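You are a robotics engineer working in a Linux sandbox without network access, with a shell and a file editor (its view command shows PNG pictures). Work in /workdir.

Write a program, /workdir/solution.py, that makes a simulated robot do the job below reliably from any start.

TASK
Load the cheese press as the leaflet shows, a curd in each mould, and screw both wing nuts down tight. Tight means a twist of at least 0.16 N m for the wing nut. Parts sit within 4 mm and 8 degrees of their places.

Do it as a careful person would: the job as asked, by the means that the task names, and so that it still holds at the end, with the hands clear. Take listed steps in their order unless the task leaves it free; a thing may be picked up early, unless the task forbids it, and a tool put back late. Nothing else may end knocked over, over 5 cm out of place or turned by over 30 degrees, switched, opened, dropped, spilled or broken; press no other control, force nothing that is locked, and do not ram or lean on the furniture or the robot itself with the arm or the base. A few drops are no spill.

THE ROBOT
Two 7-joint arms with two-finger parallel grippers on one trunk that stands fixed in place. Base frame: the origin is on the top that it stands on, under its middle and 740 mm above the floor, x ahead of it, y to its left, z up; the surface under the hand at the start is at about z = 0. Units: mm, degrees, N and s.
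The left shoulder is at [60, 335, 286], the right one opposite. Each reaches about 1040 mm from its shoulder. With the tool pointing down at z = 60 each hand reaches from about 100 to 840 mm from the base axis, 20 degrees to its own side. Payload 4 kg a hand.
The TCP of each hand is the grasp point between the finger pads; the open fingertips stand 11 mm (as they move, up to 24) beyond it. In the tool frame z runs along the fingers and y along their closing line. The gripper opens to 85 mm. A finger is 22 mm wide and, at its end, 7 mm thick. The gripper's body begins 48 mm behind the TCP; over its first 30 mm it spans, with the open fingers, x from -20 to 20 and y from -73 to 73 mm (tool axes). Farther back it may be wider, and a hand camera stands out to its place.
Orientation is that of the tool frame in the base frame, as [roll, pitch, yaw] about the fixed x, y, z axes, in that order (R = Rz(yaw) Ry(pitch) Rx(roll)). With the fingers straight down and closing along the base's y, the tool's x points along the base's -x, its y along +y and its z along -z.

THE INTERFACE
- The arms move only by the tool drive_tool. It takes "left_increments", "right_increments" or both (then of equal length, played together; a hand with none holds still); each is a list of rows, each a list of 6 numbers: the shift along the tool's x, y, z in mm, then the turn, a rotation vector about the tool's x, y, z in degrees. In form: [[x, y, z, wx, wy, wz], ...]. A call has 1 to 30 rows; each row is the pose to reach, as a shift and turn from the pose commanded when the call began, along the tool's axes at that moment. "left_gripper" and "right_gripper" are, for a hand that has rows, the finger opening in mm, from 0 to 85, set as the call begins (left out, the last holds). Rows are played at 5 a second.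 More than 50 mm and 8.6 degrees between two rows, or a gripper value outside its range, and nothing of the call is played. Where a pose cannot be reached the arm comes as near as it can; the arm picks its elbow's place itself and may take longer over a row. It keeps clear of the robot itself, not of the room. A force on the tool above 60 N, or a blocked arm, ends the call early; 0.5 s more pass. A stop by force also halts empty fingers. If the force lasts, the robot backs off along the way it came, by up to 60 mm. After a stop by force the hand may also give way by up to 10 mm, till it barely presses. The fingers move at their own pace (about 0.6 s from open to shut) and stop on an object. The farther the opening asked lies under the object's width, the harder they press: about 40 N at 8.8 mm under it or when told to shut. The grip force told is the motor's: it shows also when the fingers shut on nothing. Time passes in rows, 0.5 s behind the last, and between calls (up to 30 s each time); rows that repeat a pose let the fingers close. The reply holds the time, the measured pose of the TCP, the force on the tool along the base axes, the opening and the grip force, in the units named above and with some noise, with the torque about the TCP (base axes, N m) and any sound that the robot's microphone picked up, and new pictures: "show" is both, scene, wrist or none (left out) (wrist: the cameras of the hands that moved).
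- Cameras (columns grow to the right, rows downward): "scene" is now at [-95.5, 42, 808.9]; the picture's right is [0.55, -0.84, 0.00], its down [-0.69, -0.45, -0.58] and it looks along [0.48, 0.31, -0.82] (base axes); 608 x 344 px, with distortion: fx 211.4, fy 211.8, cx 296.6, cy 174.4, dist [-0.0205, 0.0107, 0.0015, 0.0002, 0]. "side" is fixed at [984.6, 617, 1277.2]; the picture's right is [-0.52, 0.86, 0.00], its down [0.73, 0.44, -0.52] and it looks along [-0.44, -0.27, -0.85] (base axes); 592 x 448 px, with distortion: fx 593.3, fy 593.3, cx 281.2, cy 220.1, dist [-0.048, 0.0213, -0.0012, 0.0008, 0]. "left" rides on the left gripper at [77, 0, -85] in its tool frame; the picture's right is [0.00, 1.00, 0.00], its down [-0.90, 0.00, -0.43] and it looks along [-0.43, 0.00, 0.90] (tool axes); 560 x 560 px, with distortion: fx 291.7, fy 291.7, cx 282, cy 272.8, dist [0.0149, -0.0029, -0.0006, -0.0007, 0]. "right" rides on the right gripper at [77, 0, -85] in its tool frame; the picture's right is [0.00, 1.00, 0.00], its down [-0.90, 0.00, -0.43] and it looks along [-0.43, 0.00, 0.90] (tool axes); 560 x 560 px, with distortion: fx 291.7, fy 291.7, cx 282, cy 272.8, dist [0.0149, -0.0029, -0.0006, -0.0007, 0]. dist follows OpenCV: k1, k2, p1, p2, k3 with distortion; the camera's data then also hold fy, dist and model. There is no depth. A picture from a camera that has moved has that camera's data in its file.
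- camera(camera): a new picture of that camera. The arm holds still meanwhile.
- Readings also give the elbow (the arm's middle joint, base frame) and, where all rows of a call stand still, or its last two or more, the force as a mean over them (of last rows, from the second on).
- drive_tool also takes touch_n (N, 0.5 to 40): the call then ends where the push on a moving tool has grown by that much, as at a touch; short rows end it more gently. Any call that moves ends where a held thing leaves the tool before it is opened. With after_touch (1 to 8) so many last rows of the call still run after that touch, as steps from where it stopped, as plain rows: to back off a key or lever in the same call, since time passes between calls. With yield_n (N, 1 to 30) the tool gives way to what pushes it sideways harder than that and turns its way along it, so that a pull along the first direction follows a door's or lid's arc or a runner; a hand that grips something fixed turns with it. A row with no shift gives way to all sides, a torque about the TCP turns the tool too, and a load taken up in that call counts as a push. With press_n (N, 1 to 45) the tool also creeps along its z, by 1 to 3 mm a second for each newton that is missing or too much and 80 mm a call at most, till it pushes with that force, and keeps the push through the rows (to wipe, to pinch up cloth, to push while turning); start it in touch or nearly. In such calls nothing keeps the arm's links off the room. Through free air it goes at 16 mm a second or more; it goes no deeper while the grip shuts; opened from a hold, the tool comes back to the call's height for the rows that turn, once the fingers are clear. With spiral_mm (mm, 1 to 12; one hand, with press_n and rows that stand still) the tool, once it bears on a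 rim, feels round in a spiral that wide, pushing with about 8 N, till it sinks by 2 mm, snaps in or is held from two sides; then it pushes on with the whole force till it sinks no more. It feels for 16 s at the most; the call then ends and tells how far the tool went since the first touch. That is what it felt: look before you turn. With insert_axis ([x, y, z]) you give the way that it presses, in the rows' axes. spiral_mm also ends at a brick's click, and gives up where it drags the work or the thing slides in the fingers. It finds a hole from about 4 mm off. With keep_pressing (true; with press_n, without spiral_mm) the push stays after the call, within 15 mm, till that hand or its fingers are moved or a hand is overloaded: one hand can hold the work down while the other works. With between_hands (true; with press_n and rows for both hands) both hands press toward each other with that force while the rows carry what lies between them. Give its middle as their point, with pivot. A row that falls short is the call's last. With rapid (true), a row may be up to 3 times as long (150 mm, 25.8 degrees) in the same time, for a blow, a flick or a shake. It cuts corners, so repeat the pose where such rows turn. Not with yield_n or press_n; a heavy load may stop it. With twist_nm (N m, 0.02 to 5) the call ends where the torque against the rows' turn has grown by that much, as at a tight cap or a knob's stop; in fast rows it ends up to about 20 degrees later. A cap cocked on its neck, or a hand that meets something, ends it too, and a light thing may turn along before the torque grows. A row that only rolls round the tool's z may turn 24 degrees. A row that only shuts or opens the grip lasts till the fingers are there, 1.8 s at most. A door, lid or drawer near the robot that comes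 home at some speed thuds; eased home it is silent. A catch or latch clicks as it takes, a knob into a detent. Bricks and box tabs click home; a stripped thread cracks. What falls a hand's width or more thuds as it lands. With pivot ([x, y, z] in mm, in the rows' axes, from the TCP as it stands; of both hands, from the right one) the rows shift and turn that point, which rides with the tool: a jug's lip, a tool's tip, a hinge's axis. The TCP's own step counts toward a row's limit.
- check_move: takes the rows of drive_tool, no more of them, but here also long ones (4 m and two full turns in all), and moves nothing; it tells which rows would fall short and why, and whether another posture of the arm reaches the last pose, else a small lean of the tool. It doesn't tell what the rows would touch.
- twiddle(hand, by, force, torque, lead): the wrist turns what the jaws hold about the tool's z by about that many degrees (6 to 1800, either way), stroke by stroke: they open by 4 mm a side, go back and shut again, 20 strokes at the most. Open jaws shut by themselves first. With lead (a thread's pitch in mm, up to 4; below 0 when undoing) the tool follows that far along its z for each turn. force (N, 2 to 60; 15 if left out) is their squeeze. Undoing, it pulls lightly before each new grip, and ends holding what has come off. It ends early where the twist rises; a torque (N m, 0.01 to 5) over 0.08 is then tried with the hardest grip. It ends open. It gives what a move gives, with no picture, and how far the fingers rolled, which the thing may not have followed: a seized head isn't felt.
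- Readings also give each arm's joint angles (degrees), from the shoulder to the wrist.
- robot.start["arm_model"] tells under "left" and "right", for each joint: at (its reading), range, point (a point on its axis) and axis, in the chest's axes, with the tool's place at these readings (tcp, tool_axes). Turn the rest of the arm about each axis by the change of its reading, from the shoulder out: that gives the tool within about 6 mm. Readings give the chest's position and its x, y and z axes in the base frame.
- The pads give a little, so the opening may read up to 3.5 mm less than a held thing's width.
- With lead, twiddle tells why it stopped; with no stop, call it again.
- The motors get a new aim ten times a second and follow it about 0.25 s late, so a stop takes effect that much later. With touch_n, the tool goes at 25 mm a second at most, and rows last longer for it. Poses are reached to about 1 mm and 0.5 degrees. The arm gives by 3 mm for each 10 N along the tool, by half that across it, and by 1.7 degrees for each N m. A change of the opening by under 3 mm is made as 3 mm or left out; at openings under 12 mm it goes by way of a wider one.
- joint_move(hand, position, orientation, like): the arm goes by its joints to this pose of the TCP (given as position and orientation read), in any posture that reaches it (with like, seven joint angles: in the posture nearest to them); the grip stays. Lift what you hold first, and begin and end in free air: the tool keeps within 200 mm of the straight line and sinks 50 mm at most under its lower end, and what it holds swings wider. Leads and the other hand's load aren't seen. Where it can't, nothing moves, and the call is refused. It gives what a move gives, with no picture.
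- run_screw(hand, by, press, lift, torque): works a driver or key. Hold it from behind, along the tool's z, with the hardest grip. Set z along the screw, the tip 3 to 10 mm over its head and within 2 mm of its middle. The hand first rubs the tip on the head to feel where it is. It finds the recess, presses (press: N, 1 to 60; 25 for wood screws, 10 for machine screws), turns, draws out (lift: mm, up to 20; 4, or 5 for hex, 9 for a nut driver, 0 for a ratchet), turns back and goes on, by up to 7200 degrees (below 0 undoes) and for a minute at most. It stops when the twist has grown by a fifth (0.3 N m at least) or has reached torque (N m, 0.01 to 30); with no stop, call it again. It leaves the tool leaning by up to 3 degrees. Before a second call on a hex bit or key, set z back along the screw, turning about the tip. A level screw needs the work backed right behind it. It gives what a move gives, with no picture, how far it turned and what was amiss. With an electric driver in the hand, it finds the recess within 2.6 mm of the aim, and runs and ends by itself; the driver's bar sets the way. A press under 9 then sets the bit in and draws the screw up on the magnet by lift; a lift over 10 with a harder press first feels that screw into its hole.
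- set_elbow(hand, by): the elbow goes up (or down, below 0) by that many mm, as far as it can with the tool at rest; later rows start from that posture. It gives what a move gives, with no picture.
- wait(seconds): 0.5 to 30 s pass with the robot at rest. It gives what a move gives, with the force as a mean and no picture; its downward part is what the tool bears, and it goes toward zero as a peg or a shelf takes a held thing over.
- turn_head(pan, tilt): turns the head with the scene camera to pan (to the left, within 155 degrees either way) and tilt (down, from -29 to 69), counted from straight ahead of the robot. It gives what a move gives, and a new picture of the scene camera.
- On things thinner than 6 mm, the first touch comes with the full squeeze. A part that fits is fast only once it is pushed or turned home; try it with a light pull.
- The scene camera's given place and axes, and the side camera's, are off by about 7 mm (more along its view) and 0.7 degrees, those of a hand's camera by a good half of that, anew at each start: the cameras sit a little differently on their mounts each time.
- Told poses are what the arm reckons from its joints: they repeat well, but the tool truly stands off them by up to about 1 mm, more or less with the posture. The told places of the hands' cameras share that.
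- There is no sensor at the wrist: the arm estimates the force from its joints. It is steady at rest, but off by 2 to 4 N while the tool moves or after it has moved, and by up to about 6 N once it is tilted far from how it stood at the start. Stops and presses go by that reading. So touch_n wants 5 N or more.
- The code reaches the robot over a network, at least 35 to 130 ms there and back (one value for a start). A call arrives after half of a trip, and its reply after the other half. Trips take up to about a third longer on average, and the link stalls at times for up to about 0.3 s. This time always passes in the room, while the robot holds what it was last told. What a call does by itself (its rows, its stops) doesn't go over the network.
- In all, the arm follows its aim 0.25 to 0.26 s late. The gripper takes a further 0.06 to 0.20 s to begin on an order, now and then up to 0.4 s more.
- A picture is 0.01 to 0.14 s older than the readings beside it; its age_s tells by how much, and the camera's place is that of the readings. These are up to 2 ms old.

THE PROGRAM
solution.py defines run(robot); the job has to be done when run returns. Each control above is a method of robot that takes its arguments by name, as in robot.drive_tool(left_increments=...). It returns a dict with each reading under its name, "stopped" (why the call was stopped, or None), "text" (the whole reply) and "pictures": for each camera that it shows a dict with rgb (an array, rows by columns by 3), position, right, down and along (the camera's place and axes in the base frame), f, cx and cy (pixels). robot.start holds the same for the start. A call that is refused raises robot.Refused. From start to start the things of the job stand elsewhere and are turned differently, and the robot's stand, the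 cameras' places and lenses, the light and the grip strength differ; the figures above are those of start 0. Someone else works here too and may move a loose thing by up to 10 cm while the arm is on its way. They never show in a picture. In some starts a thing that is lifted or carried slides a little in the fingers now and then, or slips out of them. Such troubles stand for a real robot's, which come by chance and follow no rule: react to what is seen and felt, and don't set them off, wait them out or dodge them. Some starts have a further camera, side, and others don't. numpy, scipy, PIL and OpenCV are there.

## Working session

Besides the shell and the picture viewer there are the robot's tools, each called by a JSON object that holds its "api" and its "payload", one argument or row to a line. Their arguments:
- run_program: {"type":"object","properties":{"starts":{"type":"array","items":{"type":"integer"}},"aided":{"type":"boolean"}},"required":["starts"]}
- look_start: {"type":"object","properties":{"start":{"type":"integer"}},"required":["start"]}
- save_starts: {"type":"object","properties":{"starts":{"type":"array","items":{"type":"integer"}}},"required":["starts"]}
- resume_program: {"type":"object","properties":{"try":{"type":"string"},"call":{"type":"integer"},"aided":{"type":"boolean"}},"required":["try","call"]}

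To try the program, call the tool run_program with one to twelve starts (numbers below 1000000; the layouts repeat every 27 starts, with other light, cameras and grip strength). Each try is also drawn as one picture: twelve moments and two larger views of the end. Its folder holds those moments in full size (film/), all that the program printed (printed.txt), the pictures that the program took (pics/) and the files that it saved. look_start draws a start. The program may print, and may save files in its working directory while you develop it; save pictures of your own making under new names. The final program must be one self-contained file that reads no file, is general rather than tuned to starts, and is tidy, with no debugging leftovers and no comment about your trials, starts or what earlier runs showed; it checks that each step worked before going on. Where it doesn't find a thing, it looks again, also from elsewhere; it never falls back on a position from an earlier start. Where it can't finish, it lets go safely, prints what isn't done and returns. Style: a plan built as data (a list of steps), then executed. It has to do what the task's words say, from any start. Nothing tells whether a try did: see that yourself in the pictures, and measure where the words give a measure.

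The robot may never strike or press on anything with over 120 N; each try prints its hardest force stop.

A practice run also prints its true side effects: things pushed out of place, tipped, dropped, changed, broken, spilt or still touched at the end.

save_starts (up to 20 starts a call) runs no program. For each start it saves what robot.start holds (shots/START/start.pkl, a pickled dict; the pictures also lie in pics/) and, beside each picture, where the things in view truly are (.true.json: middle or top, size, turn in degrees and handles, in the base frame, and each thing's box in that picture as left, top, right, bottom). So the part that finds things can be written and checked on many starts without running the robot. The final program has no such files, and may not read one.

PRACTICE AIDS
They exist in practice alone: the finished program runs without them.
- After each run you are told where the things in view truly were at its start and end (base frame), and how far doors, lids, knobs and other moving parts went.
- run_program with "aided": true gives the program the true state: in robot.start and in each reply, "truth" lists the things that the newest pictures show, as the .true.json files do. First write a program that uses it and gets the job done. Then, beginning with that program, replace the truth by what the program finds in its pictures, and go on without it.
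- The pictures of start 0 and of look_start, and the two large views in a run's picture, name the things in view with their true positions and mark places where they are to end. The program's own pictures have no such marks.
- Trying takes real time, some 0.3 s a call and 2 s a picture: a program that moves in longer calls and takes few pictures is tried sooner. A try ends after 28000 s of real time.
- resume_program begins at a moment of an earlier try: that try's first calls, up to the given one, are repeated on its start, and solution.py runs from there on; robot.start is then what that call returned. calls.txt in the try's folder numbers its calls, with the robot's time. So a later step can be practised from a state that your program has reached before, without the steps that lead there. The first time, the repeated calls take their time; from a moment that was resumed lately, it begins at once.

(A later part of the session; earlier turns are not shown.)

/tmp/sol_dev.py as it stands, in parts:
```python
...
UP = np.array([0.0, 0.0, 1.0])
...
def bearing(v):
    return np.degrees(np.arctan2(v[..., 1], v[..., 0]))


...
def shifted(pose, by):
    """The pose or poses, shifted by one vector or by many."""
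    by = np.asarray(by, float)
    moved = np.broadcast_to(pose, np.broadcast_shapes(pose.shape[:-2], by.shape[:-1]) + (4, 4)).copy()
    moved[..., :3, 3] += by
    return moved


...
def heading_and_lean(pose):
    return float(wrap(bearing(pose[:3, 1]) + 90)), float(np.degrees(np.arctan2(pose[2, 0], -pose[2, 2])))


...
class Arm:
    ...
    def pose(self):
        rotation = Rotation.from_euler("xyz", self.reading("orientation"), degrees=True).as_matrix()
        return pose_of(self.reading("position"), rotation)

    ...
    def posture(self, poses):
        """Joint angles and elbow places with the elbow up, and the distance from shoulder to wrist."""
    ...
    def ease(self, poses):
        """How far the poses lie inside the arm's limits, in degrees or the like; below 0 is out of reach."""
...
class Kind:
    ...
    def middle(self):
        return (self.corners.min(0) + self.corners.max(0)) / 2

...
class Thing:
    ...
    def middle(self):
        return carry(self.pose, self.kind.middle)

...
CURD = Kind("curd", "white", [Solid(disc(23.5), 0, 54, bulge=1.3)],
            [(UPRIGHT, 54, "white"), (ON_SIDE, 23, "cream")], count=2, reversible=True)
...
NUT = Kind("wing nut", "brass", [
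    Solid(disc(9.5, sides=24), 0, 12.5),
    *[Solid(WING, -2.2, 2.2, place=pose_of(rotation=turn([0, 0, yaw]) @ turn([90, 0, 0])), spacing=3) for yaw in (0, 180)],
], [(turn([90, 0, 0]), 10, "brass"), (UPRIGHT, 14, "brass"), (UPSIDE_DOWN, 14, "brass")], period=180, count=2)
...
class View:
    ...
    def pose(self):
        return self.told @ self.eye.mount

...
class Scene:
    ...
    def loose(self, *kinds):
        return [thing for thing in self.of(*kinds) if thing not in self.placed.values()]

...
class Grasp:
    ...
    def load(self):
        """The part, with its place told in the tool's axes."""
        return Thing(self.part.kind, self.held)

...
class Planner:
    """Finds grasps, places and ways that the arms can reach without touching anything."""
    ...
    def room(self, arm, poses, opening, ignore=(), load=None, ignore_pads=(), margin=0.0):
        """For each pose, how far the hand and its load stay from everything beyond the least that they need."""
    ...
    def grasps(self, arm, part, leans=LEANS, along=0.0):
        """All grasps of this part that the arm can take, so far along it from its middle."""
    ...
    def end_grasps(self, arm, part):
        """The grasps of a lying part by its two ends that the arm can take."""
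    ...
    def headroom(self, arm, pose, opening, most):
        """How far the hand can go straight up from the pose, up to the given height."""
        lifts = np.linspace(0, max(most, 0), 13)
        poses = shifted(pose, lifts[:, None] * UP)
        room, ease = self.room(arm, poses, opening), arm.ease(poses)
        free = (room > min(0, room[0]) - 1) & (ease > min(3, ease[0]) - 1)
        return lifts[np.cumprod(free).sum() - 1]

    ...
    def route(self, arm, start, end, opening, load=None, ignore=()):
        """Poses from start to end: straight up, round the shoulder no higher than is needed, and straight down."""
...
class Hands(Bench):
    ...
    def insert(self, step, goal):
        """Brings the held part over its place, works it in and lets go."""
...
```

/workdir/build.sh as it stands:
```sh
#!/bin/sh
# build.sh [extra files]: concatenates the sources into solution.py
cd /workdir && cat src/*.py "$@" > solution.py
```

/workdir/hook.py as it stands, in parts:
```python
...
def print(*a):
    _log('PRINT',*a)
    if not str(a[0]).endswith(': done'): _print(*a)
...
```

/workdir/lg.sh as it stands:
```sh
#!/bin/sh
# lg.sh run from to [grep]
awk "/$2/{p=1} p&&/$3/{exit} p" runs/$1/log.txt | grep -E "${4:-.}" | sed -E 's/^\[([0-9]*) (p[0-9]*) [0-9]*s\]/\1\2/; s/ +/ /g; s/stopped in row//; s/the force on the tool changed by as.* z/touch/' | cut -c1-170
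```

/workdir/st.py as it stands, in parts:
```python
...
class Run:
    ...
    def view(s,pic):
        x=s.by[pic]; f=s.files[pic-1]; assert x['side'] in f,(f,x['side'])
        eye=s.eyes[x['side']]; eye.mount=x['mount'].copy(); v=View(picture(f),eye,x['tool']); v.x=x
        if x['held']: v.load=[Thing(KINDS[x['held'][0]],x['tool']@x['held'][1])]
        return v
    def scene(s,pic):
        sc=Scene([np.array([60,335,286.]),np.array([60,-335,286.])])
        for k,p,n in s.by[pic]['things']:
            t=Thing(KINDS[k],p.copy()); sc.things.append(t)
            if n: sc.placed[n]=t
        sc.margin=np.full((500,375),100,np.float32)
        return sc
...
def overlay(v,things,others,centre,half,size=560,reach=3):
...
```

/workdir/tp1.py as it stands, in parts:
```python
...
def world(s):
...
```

```bash
cd /workdir && cat runs/033_start81/printed.txt | head -30; ls runs/033_start81 runs/033_start81/film | head -40; sed -n 1,400p runs/033_start81/log.txt | cut -c1-210 | sed -n 55,110p
```

```text
fit the tray: the left arm fell short by 6 mm
fit the tray: the left arm fell short by 18 mm
fit the tray: the left arm fell short by 7 mm
fit the tray: the left arm fell short by 7 mm
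fit the tray: the left arm fell short by 7 mm
fit the tray: the left arm fell short by 19 mm
fit the tray: the left arm fell short by 7 mm
fit the tray: the left arm fell short by 7 mm
fit the tray: the left arm fell short by 6 mm
fit the tray: the left arm fell short by 17 mm
fit the tray: the left arm fell short by 7 mm
fit the tray: the left arm fell short by 16 mm
Stopped: no way was found to fit the tray. Not done: fit the tray, fit the first mould, fit the second mould, fit the first curd, fit the second curd, fit the first follower, fit the second follower, fit the bar, fit the first spring, fit the second spring, fit the first washer, fit the second washer, fit the first wing nut, tighten the first wing nut, fit the second wing nut, tighten the second wing nut.
runs/033_start81:
calls.txt
film
film.png
log.txt
pics
printed.txt
solution.py
states.pkl
trail.pkl

runs/033_start81/film:
00_0s.png
01_26s.png
02_70s.png
03_110s.png
04_139s.png
05_197s.png
06_248s.png
07_347s.png
08_431s.png
09_536s.png
10_745s.png
11_800s.png
[206 p33 356s]  hold 0.68 0.50 0.68 0.00 d [-0.   0.3 -0. ] rot [ 0.1  0.2 -0. ] err [-0.6  0.3  1.4] ttilt 1 dyaw 0.3
[206 p33 356s]  press True 0.81/0.81 0.82/0.82 press base d [-0.7 -0.6] err [-1.2  0.5  0. ] ttilt 0 dyaw -0.4
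[207 p33 357s]  lower {} 18.59 F [0.6, 0.3, -1.1]
[216 p33 370s]  lower {'slowly': 10} 13.79 F [0.7, 1.6, -2.4]
[217 p33 371s] PRINT fit the tray: the left arm fell short by 7 mm
[227 p33 394s] ===== fit the tray
[227 p33 394s] plan left [ 148.4 -149.6   10. ] tilt 0 hl [149.8   0. ] final hl [-82.4   0. ] 2.09
[231 p34 396s]  refine whey tray 0.94 [-0.7 -0.1 -0. ] tilt 0.00 err [ 0.8  0.4 -0. ] ttilt 0 dyaw -0.3
[233 p35 398s]  refine whey tray 0.92 [ 0.3 -0.1 -0. ] tilt 0.00 err [ 1.1  0.3 -0. ] ttilt 0 dyaw -0.3
[242 p35 408s]  picked w 2.70 F 27.40 strain 13.10
[248 p36 418s]  hold 0.61 0.63 0.55 0.00 d [0.  0.8 0. ] rot [-2.3  0.2  0. ] err [-0.6  0.9  1.1] ttilt 1 dyaw -0.3
[248 p36 418s]  press True 0.84/0.84 0.84/0.84 press base d [0.4 0.5] err [-0.8  1.   0. ] ttilt 0 dyaw -0.4
[249 p36 421s] PRINT fit the tray: the left arm fell short by 19 mm
[256 p36 436s] ===== fit the tray
[256 p36 436s] plan left [ 150.1 -149.8   10. ] tilt 0 hl [150.1   0. ] final hl [-82.4   0. ] 2.07
[260 p37 439s]  refine whey tray 0.95 [-0.3 -0.3 -0. ] tilt 0.00 err [ 0.8 -0.1 -0. ] ttilt 0 dyaw 0.1
[262 p38 440s]  refine whey tray 0.92 [ 0.4  0.2 -0. ] tilt 0.00 err [ 1.3  0.1 -0. ] ttilt 0 dyaw 0.1
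[270 p38 450s]  picked w 2.70 F 27.50 strain 22.60
[276 p39 460s]  hold 0.67 0.69 0.63 0.00 d [-0.   0.3 -0. ] rot [-0.9  0.3  0. ] err [-0.3  0.8 -0.5] ttilt 0 dyaw 0.5
[276 p39 460s]  press True 0.84/0.84 0.84/0.84 press base d [0.3 0. ] err [-0.4  1.   0. ] ttilt 0 dyaw -0.5
[278 p40 465s]  hold 0.60 0.60 0.58 0.00 d [-0.   0.2 -0. ] rot [ 0. -0.  0.] err [-0.5  0.4  0.4] ttilt 1 dyaw 0.5
[278 p40 465s]  press True 0.82/0.82 0.82/0.82 press base d [-0.7 -0.4] err [-1.1  0.6  0. ] ttilt 0 dyaw -0.5
[282 p40 470s]  lower {} 10.56 F [0.1, 0.0, -0.9]
[289 p40 481s]  lower {'slowly': 10} 9.26 F [0.9, 1.7, 1.5]
[290 p40 482s] PRINT fit the tray: the left arm fell short by 7 mm
[300 p40 504s] ===== fit the tray
[300 p40 504s] plan left [ 151.5 -149.6   10. ] tilt 0 hl [150.3   0. ] final hl [-82.5   0. ] 2.06
[304 p41 507s]  refine whey tray 0.95 [-0.2  0.3 -0. ] tilt 0.00 err [ 0.3  0.7 -0. ] ttilt 0 dyaw 0.3
[306 p42 509s]  refine whey tray 0.91 [ 0.3  0.  -0. ] tilt 0.00 err [ 0.6  0.8 -0. ] ttilt 0 dyaw 0.3
[315 p42 519s]  picked w 2.70 F 27.60 strain 2.80
[321 p43 529s]  hold 0.69 0.71 0.61 0.00 d [-0.   0.9  0. ] rot [-1.9  0.3 -0. ] err [-0.4  1.3  0.4] ttilt 1 dyaw 0.5
[321 p43 529s]  press True 0.83/0.83 0.83/0.83 press base d [0.2 0.4] err [-0.9  1.   0. ] ttilt 0 dyaw -0.3
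[323 p44 536s]  hold 0.64 0.66 0.63 0.00 d [-0.   0.4 -0. ] rot [-0.4  0.1  0. ] err [-1.1  0.2  1.1] ttilt 1 dyaw 0.5
[323 p44 536s]  press True 0.81/0.81 0.81/0.81 press base d [-0.5 -0.6] err [-1.4  0.4  0. ] ttilt 0 dyaw -0.4
[324 p44 537s]  lower {} 22.09 F [-0.3, 0.7, -0.8]
[330 p44 546s]  lower {'slowly': 10} 22.29 F [0.9, -0.8, -1.0]
[331 p44 547s] PRINT fit the tray: the left arm fell short by 7 mm
[340 p44 567s] ===== fit the tray
[340 p44 567s] plan left [ 147.6 -149.1   10. ] tilt 0 hl [149.9   0. ] final hl [-82.4   0. ] 2.10
[344 p45 570s]  refine whey tray 0.95 [-0.4 -0.3 -0. ] tilt 0.00 err [ 0.2  0.6 -0. ] ttilt 0 dyaw -0.2
[346 p46 572s]  refine whey tray 0.92 [ 0.1 -0.2 -0. ] tilt 0.00 err [ 0.3  0.4 -0. ] ttilt 0 dyaw -0.2
[355 p46 582s]  picked w 2.70 F 27.30 strain 28.10
[361 p47 592s]  hold 0.70 0.70 0.63 0.00 d [-0.   0.8  0. ] rot [-1.6 -0.   0. ] err [-0.6  0.8  0.5] ttilt 1 dyaw 0.4
[361 p47 592s]  press True 0.82/0.82 0.83/0.83 press base d [0.6 0.5] err [-0.7  0.9  0. ] ttilt 0 dyaw -0.4
[363 p48 598s]  hold 0.70 0.50 0.67 0.00 d [-0.   0.1 -0. ] rot [ 0.9  0.  -0. ] err [-1.1  0.5  0.2] ttilt 1 dyaw 0.6
[363 p48 598s]  press True 0.80/0.80 0.81/0.81 press base d [-0.6 -0.5] err [-1.3  0.4  0. ] ttilt 0 dyaw -0.3
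[366 p48 602s]  lower {} 7.66 F [0.6, 2.0, -1.5]
[372 p48 611s]  lower {'slowly': 10} 9.36 F [0.9, 0.5, 3.6]
[373 p48 612s] PRINT fit the tray: the left arm fell short by 6 mm
[380 p48 630s]   stop stopped in row 7 (left hand): the force on the tool changed by as much z [31.3, 350.4]
[380 p48 630s]  lower {} -0.30 F [0.1, 0.7, -0.6]
[382 p48 634s] ===== fit the tray
[382 p48 634s] plan left [ 150.9 -150.5   10. ] tilt 0 hl [150.1   0. ] final hl [-82.3   0. ] 2.07
[386 p49 636s]  refine whey tray 0.95 [-0.8 -0.5 -0. ] tilt 0.00 err [ 0.2 -0.  -0. ] ttilt 0 dyaw 0.1
[388 p50 638s]  refine whey tray 0.92 [-0.   0.2 -0. ] tilt 0.00 err [ 0.2  0.2 -0. ] ttilt 0 dyaw 0.1
[395 p50 646s]  picked w 2.70 F 27.10 strain 24.40
```

```bash
cd /workdir && cat tr.py; python3 - <<'E'
import pickle,numpy as np
T=pickle.load(open('runs/033_start81/trail.pkl','rb'))
for i in list(range(241,252))+list(range(273,291)):
    t=T[i-1]
    if 'left_position' in t: print(i,t['name'],t['left_position'],t['left_orientation'],t['left_joint angles'],t['left_elbow'],t.get('stopped'))
    else: print(i,t['name'])
s=pickle.load(open('shots/0/start.pkl','rb')); print(s['arm_model']['left']['range'])
E
sed -n 245,250p runs/033_start81/calls.txt | cut -c1-300
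```

```text
import pickle,sys,numpy as np
T=pickle.load(open(f'runs/{sys.argv[1]}/trail.pkl','rb')); s=sys.argv[2]
for i in range(int(sys.argv[3]),int(sys.argv[4])+1):
    t=T[i-1]
    if s+'_position' in t and t['name']!='camera': print(i,{k[:5]:v for k,v in t['args'].items()} if t['name']=='drive_tool' else t['name'],t[s+'_position'],t[s+'_orientation'],t[s+'_ft_force'],t[s+'_wrist_torque'],t[s+'_gripper_width'],(t['stopped'] or '')[15:18])
241 drive_tool [170.3, -111.9, 31.0] [-179.8, -0.1, 149.7] [68.2, 42.3, -11.3, 104.2, 13.0, 34.7, 122.9] [170.0, 70.0, 598.0] None
242 drive_tool [170.3, -111.8, 31.1] [-179.8, 0.0, 149.8] [68.3, 42.3, -11.2, 104.2, 13.1, 34.7, 122.8] [170.0, 70.0, 598.0] None
243 drive_tool [170.6, -112.3, 56.7] [-179.9, 0.0, 149.8] [67.5, 39.6, -12.5, 103.1, 12.6, 38.6, 123.2] [166.9, 85.0, 610.9] None
244 check_move
245 drive_tool [310.9, -32.0, 121.3] [180.0, 0.2, -157.9] [55.6, 30.5, 0.6, 103.4, -0.2, 46.1, 102.9] [185.0, 157.0, 648.9] None
246 drive_tool [438.2, 147.5, 151.2] [-179.8, -0.2, -82.6] [41.1, 26.0, 21.5, 106.0, -12.2, 49.9, 69.0] [205.0, 212.0, 662.9] None
247 drive_tool [332.1, 254.1, 100.3] [179.8, 0.2, -82.3] [32.9, 18.7, 21.7, 133.5, -13.5, 30.0, 81.8] [178.0, 259.9, 683.9] None
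248 camera
249 drive_tool [263.5, 245.3, 99.3] [-178.4, -0.1, -82.5] [31.0, 12.0, 8.9, 144.9, -3.0, 21.8, 63.0] [138.8, 289.0, 697.0] None
250 check_move
251 drive_tool [400.8, 196.3, 181.0] [-179.8, 0.4, -97.6] [27.7, 16.7, 7.7, 112.5, -2.3, 50.9, 78.7] [170.0, 277.9, 689.1] None
273 drive_tool [322.1, -111.0, 121.4] [180.0, 0.1, 150.3] [45.4, 40.5, -23.0, 87.7, 18.0, 55.4, 136.0] [254.9, 141.1, 606.9] None
274 drive_tool [375.1, 105.7, 121.1] [-180.0, 0.1, -140.4] [30.5, 25.5, -6.4, 113.3, 4.2, 41.4, 101.0] [218.0, 243.1, 666.1] None
275 drive_tool [330.8, 256.1, 100.5] [-179.9, 0.2, -82.5] [23.0, 17.9, 9.5, 133.6, -5.5, 28.8, 73.4] [182.0, 283.9, 686.1] None
276 camera
277 drive_tool [245.5, 243.7, 99.7] [-179.0, 0.2, -82.5] [-26.3, 24.8, -66.6, 144.9, 46.9, 33.2, 2.7] [208.8, 414.1, 670.0] None
278 camera
279 drive_tool [245.7, 242.7, 95.1] [-179.3, 0.4, -82.5] [-30.2, 43.8, -86.2, 144.8, 61.9, 52.6, -20.9] [302.0, 483.9, 594.1] None
280 drive_tool [246.0, 242.2, 92.1] [-179.4, 0.4, -82.5] [-29.4, 45.3, -86.3, 145.0, 63.2, 53.5, -22.6] [310.8, 485.0, 586.0] None
281 drive_tool [247.2, 242.2, 88.8] [-179.6, 0.4, -82.4] [-29.0, 47.1, -86.6, 145.0, 64.4, 54.9, -23.9] [319.9, 487.2, 576.9] None
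282 drive_tool [246.9, 242.0, 90.0] [-179.6, 0.4, -82.4] [-29.2, 46.3, -86.4, 144.9, 63.8, 54.3, -23.3] [316.0, 486.0, 581.1] None
283 drive_tool [247.3, 242.0, 86.9] [-179.6, 0.4, -82.4] [-28.6, 47.7, -86.3, 145.1, 65.2, 55.2, -24.7] [324.0, 487.0, 574.0] None
284 drive_tool [248.1, 240.8, 83.5] [-179.6, 0.9, -82.3] [-27.1, 48.8, -85.7, 144.9, 66.0, 56.1, -26.2] [333.0, 482.0, 568.3] None
285 drive_tool [248.8, 240.9, 80.8] [-179.9, 0.8, -82.8] [-27.0, 50.4, -85.9, 144.9, 66.9, 57.2, -26.5] [339.8, 485.0, 558.9] None
286 drive_tool [249.1, 240.8, 78.4] [180.0, 0.8, -82.3] [-26.8, 51.2, -85.9, 145.0, 67.6, 57.7, -27.6] [343.8, 486.1, 555.0] None
287 drive_tool [249.1, 239.9, 76.6] [180.0, 0.8, -82.3] [-26.2, 52.2, -86.1, 145.0, 68.3, 58.5, -28.7] [350.1, 485.9, 549.1] None
288 drive_tool [250.5, 240.1, 74.1] [179.9, 0.7, -82.7] [-26.2, 53.5, -86.2, 145.0, 69.1, 59.4, -28.8] [355.0, 488.2, 541.1] None
289 drive_tool [250.7, 239.9, 73.2] [-180.0, 0.5, -82.7] [-26.3, 53.6, -86.0, 145.2, 69.7, 59.1, -29.2] [355.0, 488.2, 541.1] None
290 drive_tool [250.7, 239.9, 73.2] [-180.0, 0.5, -82.7] [-26.3, 53.6, -86.0, 145.2, 69.7, 59.2, -29.2] [355.0, 488.2, 541.1] None
[[-175.0, 175.0], [-126.0, 126.0], [-175.0, 175.0], [2.0, 145.0], [-175.0, 175.0], [-117.0, 117.0], [-175.0, 175.0]]
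245 412.8 s drive_tool
246 415.6 s drive_tool
247 418.2 s drive_tool
248 418.4 s camera
249 420.7 s drive_tool
250 421.6 s check_move
```

View /workdir/runs/033_start81/film.png

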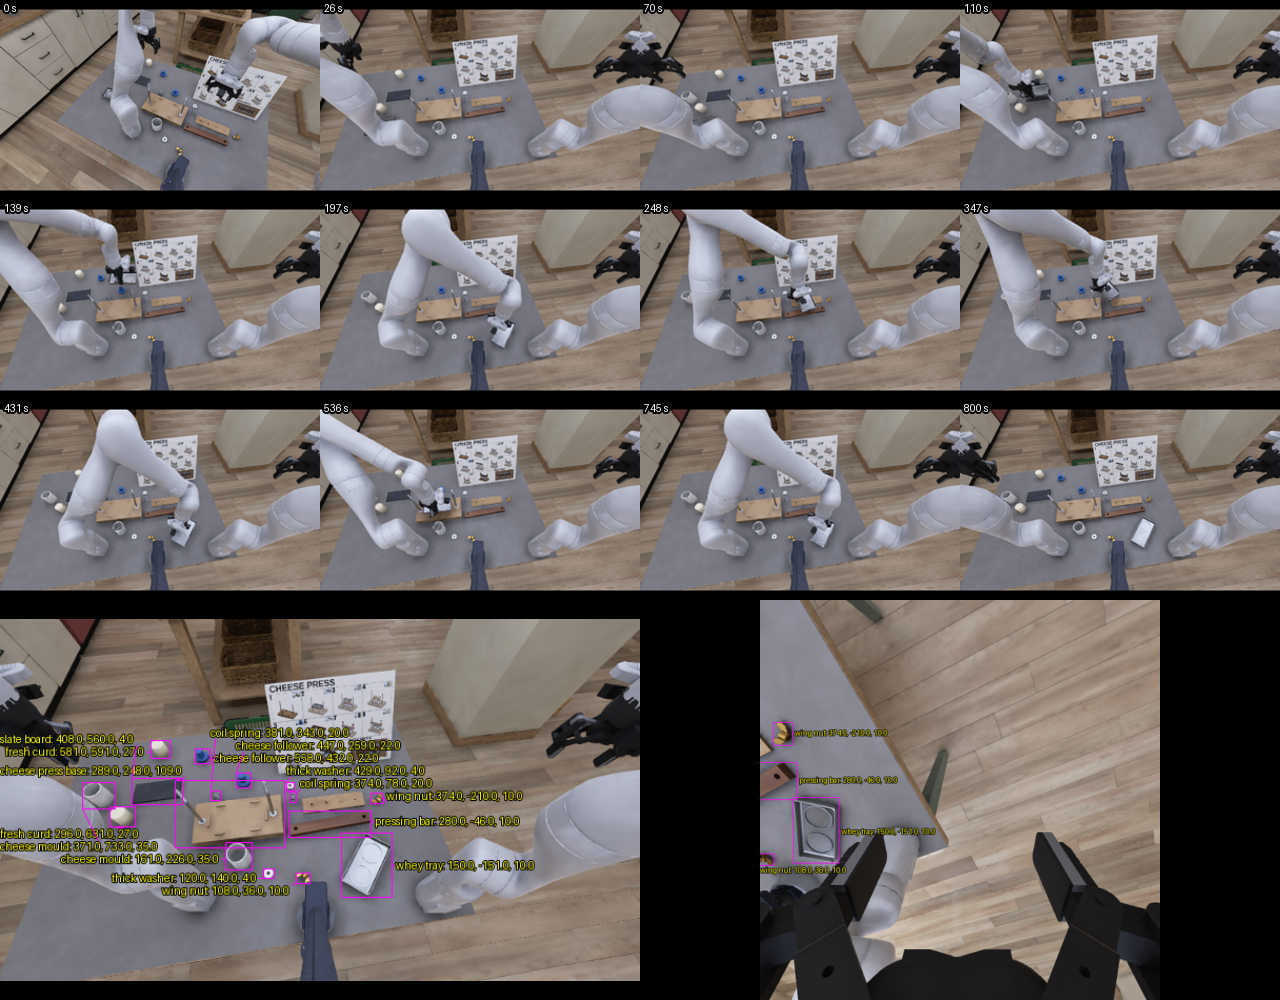

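```bash
cd /workdir && cat ed.py tp1.py; ./lg.sh 033_start84 "fit the first curd" "ZZZ" | head -40
```

```text
def sub(p,*pairs):
    p='/workdir/'+p; s=open(p).read()
    for a,b in pairs:
        assert a in s,(p,a)
        s=s.replace(a,b)
    open(p,'w').write(s)
from dev import *
import pickle
def layout(s):
    T={}
    fs=glob.glob(f'shots/{s}/pics/*.true.json')
    for t in [t for f in fs for t in json.load(open(f))['things']]+[t for f in glob.glob(f'runs/019_start{s+27}/survey.json') for t in json.load(open(f))['truth']]: T[t['name'],tuple(t['centre'])]=t
    out=[]
    for t in T.values():
        k=NAMES[t['name']]; R=turn([90,0,0]) if k is NUT else ON_SIDE if t['tilt']==90 else UPRIGHT
        z=max(0,t['foot_top_z'][0]) if t['tilt'] in(0,90) else 8
        out.append(Thing(k,k.resting(R,*t['centre'][:2],t['yaw'],z)))
    return out
def world(s):
    rob=types.SimpleNamespace(start=pickle.load(open(f'shots/{s}/start.pkl','rb')),Refused=Exception)
    link=Link(rob); arms=[Arm(link,x) for x in('left','right')]
    sc=Scene([a.shoulder for a in arms]); sc.things=layout(s)
    hull=cv2.convexHull(np.concatenate([t.corners[:,:2] for t in sc.things]).astype(np.float32))
    im=np.zeros((500,400),np.uint8); cv2.fillConvexPoly(im,((hull+[200,1000])/4).astype(np.int32),1)
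    d=4*(cv2.distanceTransform(im,cv2.DIST_L2,5)-cv2.distanceTransform(1-im,cv2.DIST_L2,5))+70
    sc.on_table=lambda P:sample(d,(P[...,:2]+[200,1000])/4)
    sc.placed['base']=sc.of(BASE)[0]
    return sc,arms,Planner(sc,arms)
if __name__=='__main__':
  for s in map(int,sys.argv[1:]):
    sc,arms,pl=world(s); t0=time.time(); out=[]; tr=0
    for step in [s for s in PLAN if s.action=="fit"]:
        o=''
        for k in range(4):
            c=pl.choose(step,sc.loose(step.kind))
            if c is None: o+='FAIL'; part=sc.loose(step.kind)[0]; break
            g=c.grasp; part=g.part; a=g.arm; lean=heading_and_lean(g.pose)[1]; t1=time.time()
            try:
                pl.route(a,a.parking,shifted(g.pose,HOVER*UP),g.opening)
                r=pl.route(a,shifted(g.pose,20*UP),shifted(c.goal,(step.entry-step.fall+25 if c.final else 20)*UP),g.hold.width,Thing(part.kind,g.held),[part]); 
                h=max(carry(p@g.held,part.kind.corners)[:,2].min() for p in r)-(step.entry+25+pl.seat(step)[2,3] if c.final else 87)
            except Trouble: h=999
            tr+=time.time()-t1
            o+=a.side[0].upper()+(f'{lean:.0f}' if abs(lean)>1 else '')+(f'^{h:.0f}' if h>45 else '')
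            if c.final: o+=f'({c.cost:.0f})' if c.cost>3.5 else ''; break
            o+='>'; l=c.goal@g.held; part.pose=part.kind.resting(UPRIGHT,*carry(l,part.kind.middle)[:2],bearing(l[:3,0])) if l[2,2]>.5 else l
        part.pose=pl.seat(step); sc.placed[step.name]=part; out.append(step.kind.name.split()[-1][:2]+':'+o)
    print(s,f'{time.time()-t0:.0f}s/{tr:.0f}',*out,flush=True)
194p40 ===== fit the first curd
194p40 plan left [590.8 443.6 27. ] tilt 0 hl [-93.6 -0. ] final hl [-148.8 0. ] 0.63
200p41 refine curd 0.79 [-0.3 0.5 0. ] tilt 0.00 err [-0.4 0.1 0. ] ttilt 0
202p42 refine curd 0.69 [ 0.1 -0.3 0. ] tilt 0.00 err [-0.5 -0.3 0. ] ttilt 0
211p42 picked w 42.90 F 3.60 strain 27.60
217p43 hold 0.38 0.46 0.30 0.00 d [0.4 0.1 0. ] rot [-0. -0. 0.] err [-0.5 -0.3 0.7] ttilt 0
217p43 press True 0.90/2.99 0.90/3.01 0.62/0.62 mould d [0.2 0.1] err [-0.7 -0.3 -0. ] ttilt 0
222p43 lower {'slowly': 10} 0.00 F [-0.1, 0.0, -3.1]
225p44 press True 0.90/3.12 0.90/3.14 press base d [-0.1 0.2] err [-0.3 -0.1 0. ] ttilt 0 dyaw 0.5
225p44 seated 1 0.67 [ 0.1 1.1 -0. ] err [ 0.4 0. -0. ] ttilt 0
225p44 ===== fit the second curd
225p44 plan right [161. 349.9 27. ] tilt 0 hl [-27.1 -12. ] final hl [-45.4 -12. ] 1.22
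228p44 PRINT fit the second curd: there is no free way for the arm
228p44 ===== fit the second curd
228p44 plan right [161. 349.9 27. ] tilt 0 hl [-27.1 -12. ] final hl [-45.4 -12. ] 1.22
228p44 PRINT fit the second curd: there is no free way for the arm
228p44 ===== fit the second curd
228p44 plan right [161. 349.9 27. ] tilt 0 hl [-27.1 -12. ] final hl [-45.4 -12. ] 1.22
228p44 PRINT fit the second curd: there is no free way for the arm
228p44 ===== fit the second curd
228p44 plan right [161. 349.9 27. ] tilt 0 hl [-27.1 -12. ] final hl [-45.4 -12. ] 1.22
228p44 PRINT fit the second curd: there is no free way for the arm
228p44 ===== fit the second curd
228p44 plan right [161. 349.9 27. ] tilt 0 hl [-27.1 -12. ] final hl [-45.4 -12. ] 1.22
228p44 PRINT fit the second curd: there is no free way for the arm
228p44 ===== fit the second curd
228p44 plan right [161. 349.9 27. ] tilt 0 hl [-27.1 -12. ] final hl [-45.4 -12. ] 1.22
228p44 PRINT fit the second curd: there is no free way for the arm
228p44 ===== fit the second curd
228p44 plan right [161. 349.9 27. ] tilt 0 hl [-27.1 -12. ] final hl [-45.4 -12. ] 1.22
228p44 PRINT fit the second curd: there is no free way for the arm
228p44 ===== fit the second curd
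228p44 plan right [161. 349.9 27. ] tilt 0 hl [-27.1 -12. ] final hl [-45.4 -12. ] 1.22
228p44 PRINT fit the second curd: there is no free way for the arm
228p44 ===== fit the second curd
228p44 plan right [161. 349.9 27. ] tilt 0 hl [-27.1 -12. ] final hl [-45.4 -12. ] 1.22
228p44 PRINT fit the second curd: there is no free way for the arm
228p44 ===== fit the second curd
228p44 plan right [161. 349.9 27. ] tilt 0 hl [-27.1 -12. ] final hl [-45.4 -12. ] 1.22
228p44 PRINT fit the second curd: there is no free way for the arm
```

```bash
cd /workdir && ./lg.sh 033_start88 "fit the second wing" "ZZZ" | head -60
```

```text
555p77 ===== fit the second wing nut
555p77 plan left [779.1 69.5 9.6] tilt 90 hl [ 0.3 24. ] [572.8 34.8 27.7] hl [-120. 24.] 8.54
565p78 refine wing nut 0.74 [0.7 0.4 0. ] tilt 89.99 err [-1.2 -0.1 -0.4] ttilt 90 dyaw -1.6
567p79 refine wing nut 0.78 [ 0.2 -0.3 -0. ] tilt 89.98 err [-1. -0.4 -0.4] ttilt 90 dyaw -1.0
574p79 PRINT fit the second wing nut: the fingers did not get hold of it
586p81 search wing nut 2 160 (array([777.6, 64. , 10.8]), 90, np.float64(0.89), np.float64(0.43), 'err [-0.4 1. 0.8] ttilt 90 dyaw -1.0')
586p81 ===== fit the second wing nut
586p81 plan right [777.6 64. 10.8] tilt 90 hl [-1. 35.] [534.6 35.4 27.3] hl [-45. 35.] 9.56
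595p82 refine wing nut 0.72 [-0. -0.8 -1.2] tilt 89.98 err [-0.4 0.3 -0.4] ttilt 90 dyaw -1.2
597p83 refine wing nut 0.73 [ 0.4 0.3 -0. ] tilt 89.97 err [-0.1 0.4 -0.4] ttilt 90 dyaw -0.6
606p83 PRINT fit the second wing nut: the fingers did not get hold of it
611p84 search wing nut 1 160 (array([776.5, 58.3, 10.6]), 91, np.float64(0.86), np.float64(0.36), 'err [-1.5 -0.7 0.6] ttilt 90 dyaw 0.6')
633p89 search wing nut 6 330 (array([776.6, 58. , 10.2]), 91, np.float64(0.84), np.float64(0.44), 'err [-1.4 -1. 0.2] ttilt 90 dyaw 0.3')
633p89 ===== fit the second wing nut
633p89 plan right [776.6 58. 10.2] tilt 91 hl [179.3 -35. ] [534.6 35.4 27.3] hl [135. -35.] 9.72
639p90 refine wing nut 0.77 [ 0.2 -0.4 -0.6] tilt 90.00 err [-1.2 -1.4 -0.4] ttilt 90 dyaw 0.2
641p91 refine wing nut 0.72 [-0.5 0.4 -0. ] tilt 90.00 err [-1.7 -1. -0.4] ttilt 90 dyaw 0.6
652p91 PRINT fit the second wing nut: the fingers did not get hold of it
669p93 search wing nut 2 160 (array([775.7, 53.8, 8.4]), 92, np.float64(0.88), np.float64(0.42), 'err [-0.3 -0.2 -1.6] ttilt 90 dyaw -0.1')
669p93 ===== fit the second wing nut
669p93 plan right [775.7 53.8 8.4] tilt 92 hl [89. 45.] [529.4 40.6 25.4] hl [135. -46.7] 7.45
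673p93 PRINT fit the second wing nut: there is no free way for the arm
673p93 ===== fit the second wing nut
673p93 plan right [775.7 53.8 8.4] tilt 92 hl [89. 45.] [529.4 40.6 25.4] hl [135. -46.7] 7.45
673p93 PRINT fit the second wing nut: there is no free way for the arm
673p93 ===== fit the second wing nut
673p93 plan right [775.7 53.8 8.4] tilt 92 hl [89. 45.] [529.4 40.6 25.4] hl [135. -46.7] 7.45
673p93 PRINT fit the second wing nut: there is no free way for the arm
673p93 ===== fit the second wing nut
673p93 plan right [775.7 53.8 8.4] tilt 92 hl [89. 45.] [529.4 40.6 25.4] hl [135. -46.7] 7.45
673p93 PRINT fit the second wing nut: there is no free way for the arm
673p93 ===== fit the second wing nut
673p93 plan right [775.7 53.8 8.4] tilt 92 hl [89. 45.] [529.4 40.6 25.4] hl [135. -46.7] 7.45
673p93 PRINT fit the second wing nut: there is no free way for the arm
673p93 ===== fit the second wing nut
673p93 plan right [775.7 53.8 8.4] tilt 92 hl [89. 45.] [529.4 40.6 25.4] hl [135. -46.7] 7.45
673p93 PRINT fit the second wing nut: there is no free way for the arm
673p93 ===== fit the second wing nut
673p93 plan right [775.7 53.8 8.4] tilt 92 hl [89. 45.] [529.4 40.6 25.4] hl [135. -46.7] 7.45
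673p93 PRINT fit the second wing nut: there is no free way for the arm
673p93 ===== fit the second wing nut
673p93 plan right [775.7 53.8 8.4] tilt 92 hl [89. 45.] [529.4 40.6 25.4] hl [135. -46.7] 7.45
673p93 PRINT fit the second wing nut: there is no free way for the arm
673p93 ===== fit the second wing nut
673p93 plan right [775.7 53.8 8.4] tilt 92 hl [89. 45.] [529.4 40.6 25.4] hl [135. -46.7] 7.45
673p93 PRINT fit the second wing nut: there is no free way for the arm
673p93 PRINT Stopped: no way was found to fit the second wing nut. Not done: fit the second wing nut, tighten the second wing nut.
674p93 END cpu 58.48
```

```bash
cd /workdir && python3 tr.py 033_start88 left 568 575; python3 tr.py 033_start88 right 601 606;  python3 tr.py 033_start88 right 647 652; cat > /tmp/a.py <<'E'
import sys; sys.path.insert(0,'/workdir')
from st import *
R=Run('033_start88'); ims=[]
for p in (79,83,91):
    v=R.view(p); sc=R.scene(p); n=sc.loose(NUT)[0]
    ims.append(overlay(v,[n],sc.things,n.middle,90,420))
cv2.imwrite('/tmp/o.png',np.hstack(ims))
for t in sc.things: print(t.kind.name,t.middle.round(),round(bearing(t.pose[:3,0])))
E
./build.sh; python3 /tmp/a.py
```

```text
568 {} [775.0, 70.6, 50.9] [180.0, -23.8, -0.1] [-1.3, -0.6, 1.6] [0.03, -0.02, -0.11] 37.6 
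569 {} [775.0, 70.7, 51.2] [180.0, -23.8, -0.1] [-1.3, -0.5, 1.6] [0.02, -0.01, -0.11] 37.6 
570 {} [774.7, 69.6, 51.7] [180.0, -24.2, 0.0] [-0.5, -2.8, -0.7] [0.4, -0.12, 0.12] 37.6 
571 {'touch': 7.0} [774.5, 69.5, 27.9] [180.0, -24.2, 0.0] [-1.0, -0.9, 3.0] [0.18, -0.06, 0.08] 37.6 
572 {'left_': 5.0} [775.7, 69.4, 31.2] [179.9, -24.5, 0.0] [-1.7, 0.5, 3.2] [0.07, -0.27, -0.12] 12.0 
573 {'left_': 39.0} [774.6, 69.3, 28.3] [179.9, -24.0, 0.0] [-2.7, -1.3, 0.2] [0.18, -0.28, -0.07] 38.7 
574 {} [774.3, 69.2, 83.3] [179.9, -24.0, 0.0] [-2.9, -0.7, 0.0] [0.1, -0.26, -0.01] 38.7 
575 {} [774.3, 70.7, 265.5] [179.9, -24.0, 0.0] [-1.7, -0.1, -1.0] [0.03, -0.27, -0.09] 38.7 
601 {} [770.2, 63.9, 51.0] [179.8, -35.0, -1.2] [-1.1, 1.1, 0.0] [-0.15, -0.29, 0.07] 39.3 
602 {'touch': 7.0} [769.6, 63.6, 27.0] [179.8, -35.0, -1.2] [-1.0, 0.6, 1.5] [-0.07, 0.0, 0.06] 39.3 
603 {} [769.7, 63.5, 27.1] [179.8, -35.0, -1.2] [-1.1, 0.5, 1.5] [-0.05, -0.04, 0.08] 39.3 
604 {'right': 5.0} [770.3, 64.0, 29.4] [-179.7, -35.1, -1.1] [-1.1, 1.6, 4.2] [-0.19, -0.15, 0.12] 12.0 
605 {'right': 39.0} [770.1, 63.6, 27.1] [-179.7, -35.1, -1.1] [-1.2, 0.9, 1.5] [-0.22, -0.25, 0.12] 39.6 
606 {} [770.6, 62.9, 82.5] [-179.6, -35.1, -1.1] [-0.4, 1.0, 0.4] [-0.17, -0.11, 0.07] 39.6 
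647 {} [768.2, 57.9, 27.6] [-179.9, 35.4, 179.5] [-0.6, 1.0, 0.7] [-0.23, -0.17, 0.05] 39.6 
648 {} [769.7, 57.1, 27.6] [-179.9, 34.9, 179.5] [-0.9, 1.4, 0.8] [-0.25, -0.24, -0.04] 39.6 
649 {} [768.5, 58.5, 27.4] [-179.9, 34.9, 179.5] [-1.4, 1.3, 1.1] [-0.16, -0.35, 0.07] 39.6 
650 {'right': 5.0} [768.8, 59.4, 29.5] [-180.0, 35.0, 179.0] [-1.9, 2.3, 2.9] [-0.32, -0.29, 0.02] 12.0 
651 {'right': 39.0} [768.9, 58.3, 27.3] [-180.0, 35.0, 179.0] [-1.0, 1.9, 1.0] [-0.28, -0.14, -0.02] 38.7 
652 {} [768.9, 57.8, 81.8] [179.9, 35.0, 179.0] [0.5, 0.7, 0.2] [-0.19, -0.05, 0.09] 38.7 
press base [ 552. -160.  109.] 16
slate [230. 146.   4.] 178
peg board [830. -14.  12.] 178
leaflet [787. 264. 132.] -1
wing nut [777.  58.  10.] -1
whey tray [ 552. -161.   45.] -164
mould [ 590. -150.   74.] -54
mould [ 513. -173.   74.] -26
curd [ 593. -151.   70.] -20
curd [ 513. -172.   70.] -48
follower [ 590. -150.  119.] -20
follower [ 513. -172.  119.] -45
pressing bar [ 551. -160.  151.] 16
spring [ 444. -190.  180.] -17
spring [ 659. -131.  180.] -34
washer [ 444. -190.  205.] -15
washer [ 660. -132.  205.] -25
wing nut [ 444. -191.  221.] 72
```

View /tmp/o.png

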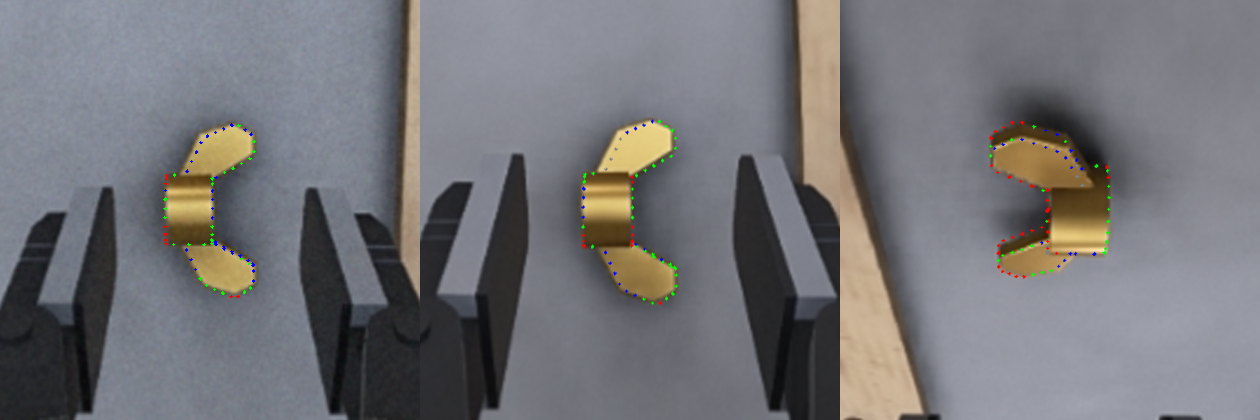

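```bash
cd /workdir && cat > /tmp/a.py <<'E'
import sys; sys.path.insert(0,'/workdir')
from st import *
import tp1
for run,pic,lay,xy,h,l in (('033_start84',44,3,(161,350),-27.1,-12),('033_start88',93,7,(776,54),89,45)):
    R=Run(run); sc=R.scene(pic); _,arms,_=tp1.world(lay); pl=Planner(sc,arms); arm=arms[1]
    part=min(sc.loose(CURD,NUT),key=lambda t:np.linalg.norm(t.middle[:2]-xy))
    if part.kind is NUT: part.pose=shifted(part.pose,[775.7,53.8,part.middle[2]]-part.middle)
    gs=pl.grasps(arm,part)+pl.end_grasps(arm,part)
    g=min(gs,key=lambda g:np.abs(np.array(heading_and_lean(g.pose))-[h,l]).sum()+g.cost*.01)
    high=pl.headroom(arm,g.pose,g.opening,120); print(heading_and_lean(g.pose),high)
    for z in (0,55,70,90,high):
        p=shifted(g.pose,z*UP)
        try: r=len(pl.route(arm,arm.parking,p,g.opening))
        except Trouble: r=None
        print(z,r,arm.ease(p),pl.room(arm,p,g.opening),pl.room(arm,p,g.opening,margin=14),arm.posture(p)[0].round())
E
python3 /tmp/a.py
```

```text
(-27.09013203559448, -12.000003695228306) 110.0
0 58 27.63115196542742 6.390100057419225 -6.4087081578396115 [ 76.  63.   0.  48. -13.  67. -98.]
55 54 23.233764063020544 6.390100057419225 6.390100057419225 [  76.   60.    0.   44.  -12.   74. -100.]
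70 55 21.661327565901047 6.390100057419225 6.390100057419225 [  76.   59.    0.   43.  -12.   76. -100.]
90 53 19.322373955638113 2.637193597023014 2.637193597023014 [  76.   58.    0.   41.  -12.   78. -101.]
110.0 None 16.711583618097393 -0.5547369690194444 -0.5547369690194444 [  76.   58.    0.   38.  -12.   81. -102.]
(-0.6675038278276304, 45.0) 120.0
0 49 20.425079348803077 3.6056692756711763 -10.394330724328825 [ 38.  67.   0.  65.  69.  28. -97.]
55 44 22.446008779032876 23.0 9.0 [ 38.  61.   0.  65.  62.  30. -88.]
70 44 23.172373463105448 23.0 9.0 [ 38.  60.   0.  65.  59.  31. -85.]
90 42 24.265019822612523 23.0 9.0 [ 38.  58.   0.  65.  57.  32. -82.]
120.0 41 26.17571438460618 23.0 9.0 [ 38.  56.   0.  64.  52.  34. -77.]
```

```bash
cd /workdir && cat exp2.py; cat gl.py; python3 gl.py 036 | head -70 | cut -c1-220
```

```text
def _run(robot):
    job=Job(robot,PLAN); T=robot.start['truth']; rng=np.random.default_rng(int(abs(T[0]['centre'][0])*100+robot.start['pictures']['left']['f']*100))
    sc=job.scene; sc.margin=np.full((500,375),100,np.float32)
    T=list(T)+list(job.link.call("turn_head", pan=0, tilt=60)['truth'])
    for t in {(t['name'],*np.round(t['centre'])):t for t in T}.values():
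        k=_N[t['name']]; sc.things.append(Thing(k,k.resting(UPRIGHT,*t['centre'][:2],t['yaw'],max(0,t['foot_top_z'][0]))))
    for arm in job.arms:
        arm.move(shifted(arm.aim, max(0, 370 - arm.aim[2, 3]) * UP)); arm.swing_to(arm.parking)
    for part in sc.of(CURD):
        g=cheapest([g for a in job.arms for g in job.planner.grasps(a,part,(0,))])
        if not g: continue
        arm=g.arm
        try: job.travel(arm,shifted(g.pose,30*UP),63)
        except Trouble: continue
        c=min([np.array(t['centre']) for t in job.link.call('camera',camera=arm.side)['truth'] if t['name']=='fresh curd'],key=lambda c:np.linalg.norm(c-part.middle))
        if np.linalg.norm(c-part.middle)>3: continue
        _log('GRIP new')
        for n in range(12):
            w=41.5
            off=rng.uniform(-.7,.7,2); rec=[]
            p=g.pose@pose_of([*off,3],turn(rng.uniform(-25,25)*UP))
            arm.play([arm.aim]*4+straight(arm.aim,p,5,6),63)
            s=arm.play(straight(p,shifted(p,8*UP),2),w,rest=0); rec.append((arm.width,arm.reading('grasp_force'),bool(s)))
            job.link.call('wait',seconds=0.5); rec.append((arm.width,arm.reading('grasp_force'),False))
            s=arm.play([shifted(p,5*UP)],rest=0); rec.append((arm.width,arm.reading('grasp_force'),bool(s)))
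            _log('GRIP',w,'L',' '.join(f"{w}/{f}{'!'*s}" for w,f,s in rec))
        arm.grip(63); arm.move(shifted(g.pose,100*UP))
import glob,sys,numpy as np,collections
C=collections.defaultdict(list)
for r in sorted(glob.glob(f'runs/{sys.argv[1]}*/log.txt')):
    for l in open(r):
        if 'GRIP' not in l: continue
        a=l.split('GRIP')[1].split()
        if a[0]=='new': print('\n'+r[14:-8],end=': '); continue
        v=np.array([[float(x) for x in s.strip('!').split('/')] for s in a[2:]]); name=a[0][:2]+('d' if a[1]=='19' else '' if a[1]=='0' else a[1])
        ch='!' in l or np.ptp(v[:,0])>.75 or np.ptp(v[:,1])>2.2
        C[name].append(ch); print(f"{name}:{v[-1,0]:.1f}/{v[1:,1].mean():.1f}{'*'*int(ch)}",end=' ')
print(); print({k:(int(sum(v)),len(v)) for k,v in C.items()})

48: 41L:42.3/3.9 41L:41.6/6.9* 41L:41.6/3.6* 41L:41.6/2.4* 41L:43.2/8.5* 41L:40.7/16.1* 41L:42.3/1.6* 41L:42.8/2.4* 41L:41.6/3.0* 41L:40.7/3.4 41L:42.1/4.3* 41L:42.1/3.3* 
48: 41L:42.3/3.5* 41L:42.8/2.2* 41L:42.3/2.2* 41L:43.9/5.7* 41L:39.1/11.4* 41L:41.6/10.1* 41L:51.3/0.3* 41L:42.1/2.5* 41L:42.1/3.7* 41L:42.3/2.1* 41L:40.7/3.5 41L:42.8/3.6* 
59: 41L:40.7/5.8 41L:42.6/3.0* 41L:42.6/2.5* 41L:42.6/2.3 41L:51.7/0.8* 41L:42.2/1.5 41L:41.0/2.0 41L:47.9/0.6* 41L:42.2/1.4 41L:51.7/0.5* 41L:41.0/2.1 41L:41.4/3.0* 
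69: 41L:42.2/3.2 41L:42.9/3.4 41L:42.9/3.3 41L:42.9/3.2 41L:42.2/2.8 41L:42.9/3.1 41L:42.9/3.3 41L:40.3/5.6 41L:42.2/3.5 41L:42.2/3.0 41L:42.2/3.1 41L:42.9/3.5 
69: 41L:42.2/3.4 41L:42.2/3.7 41L:42.9/3.2 41L:42.9/3.3 41L:42.9/3.7 41L:40.6/6.0 41L:42.2/2.9 41L:42.2/3.8 41L:42.2/3.3 41L:42.9/3.8 41L:42.9/3.4 41L:40.6/6.0 
{'41L': (27, 60)}
```

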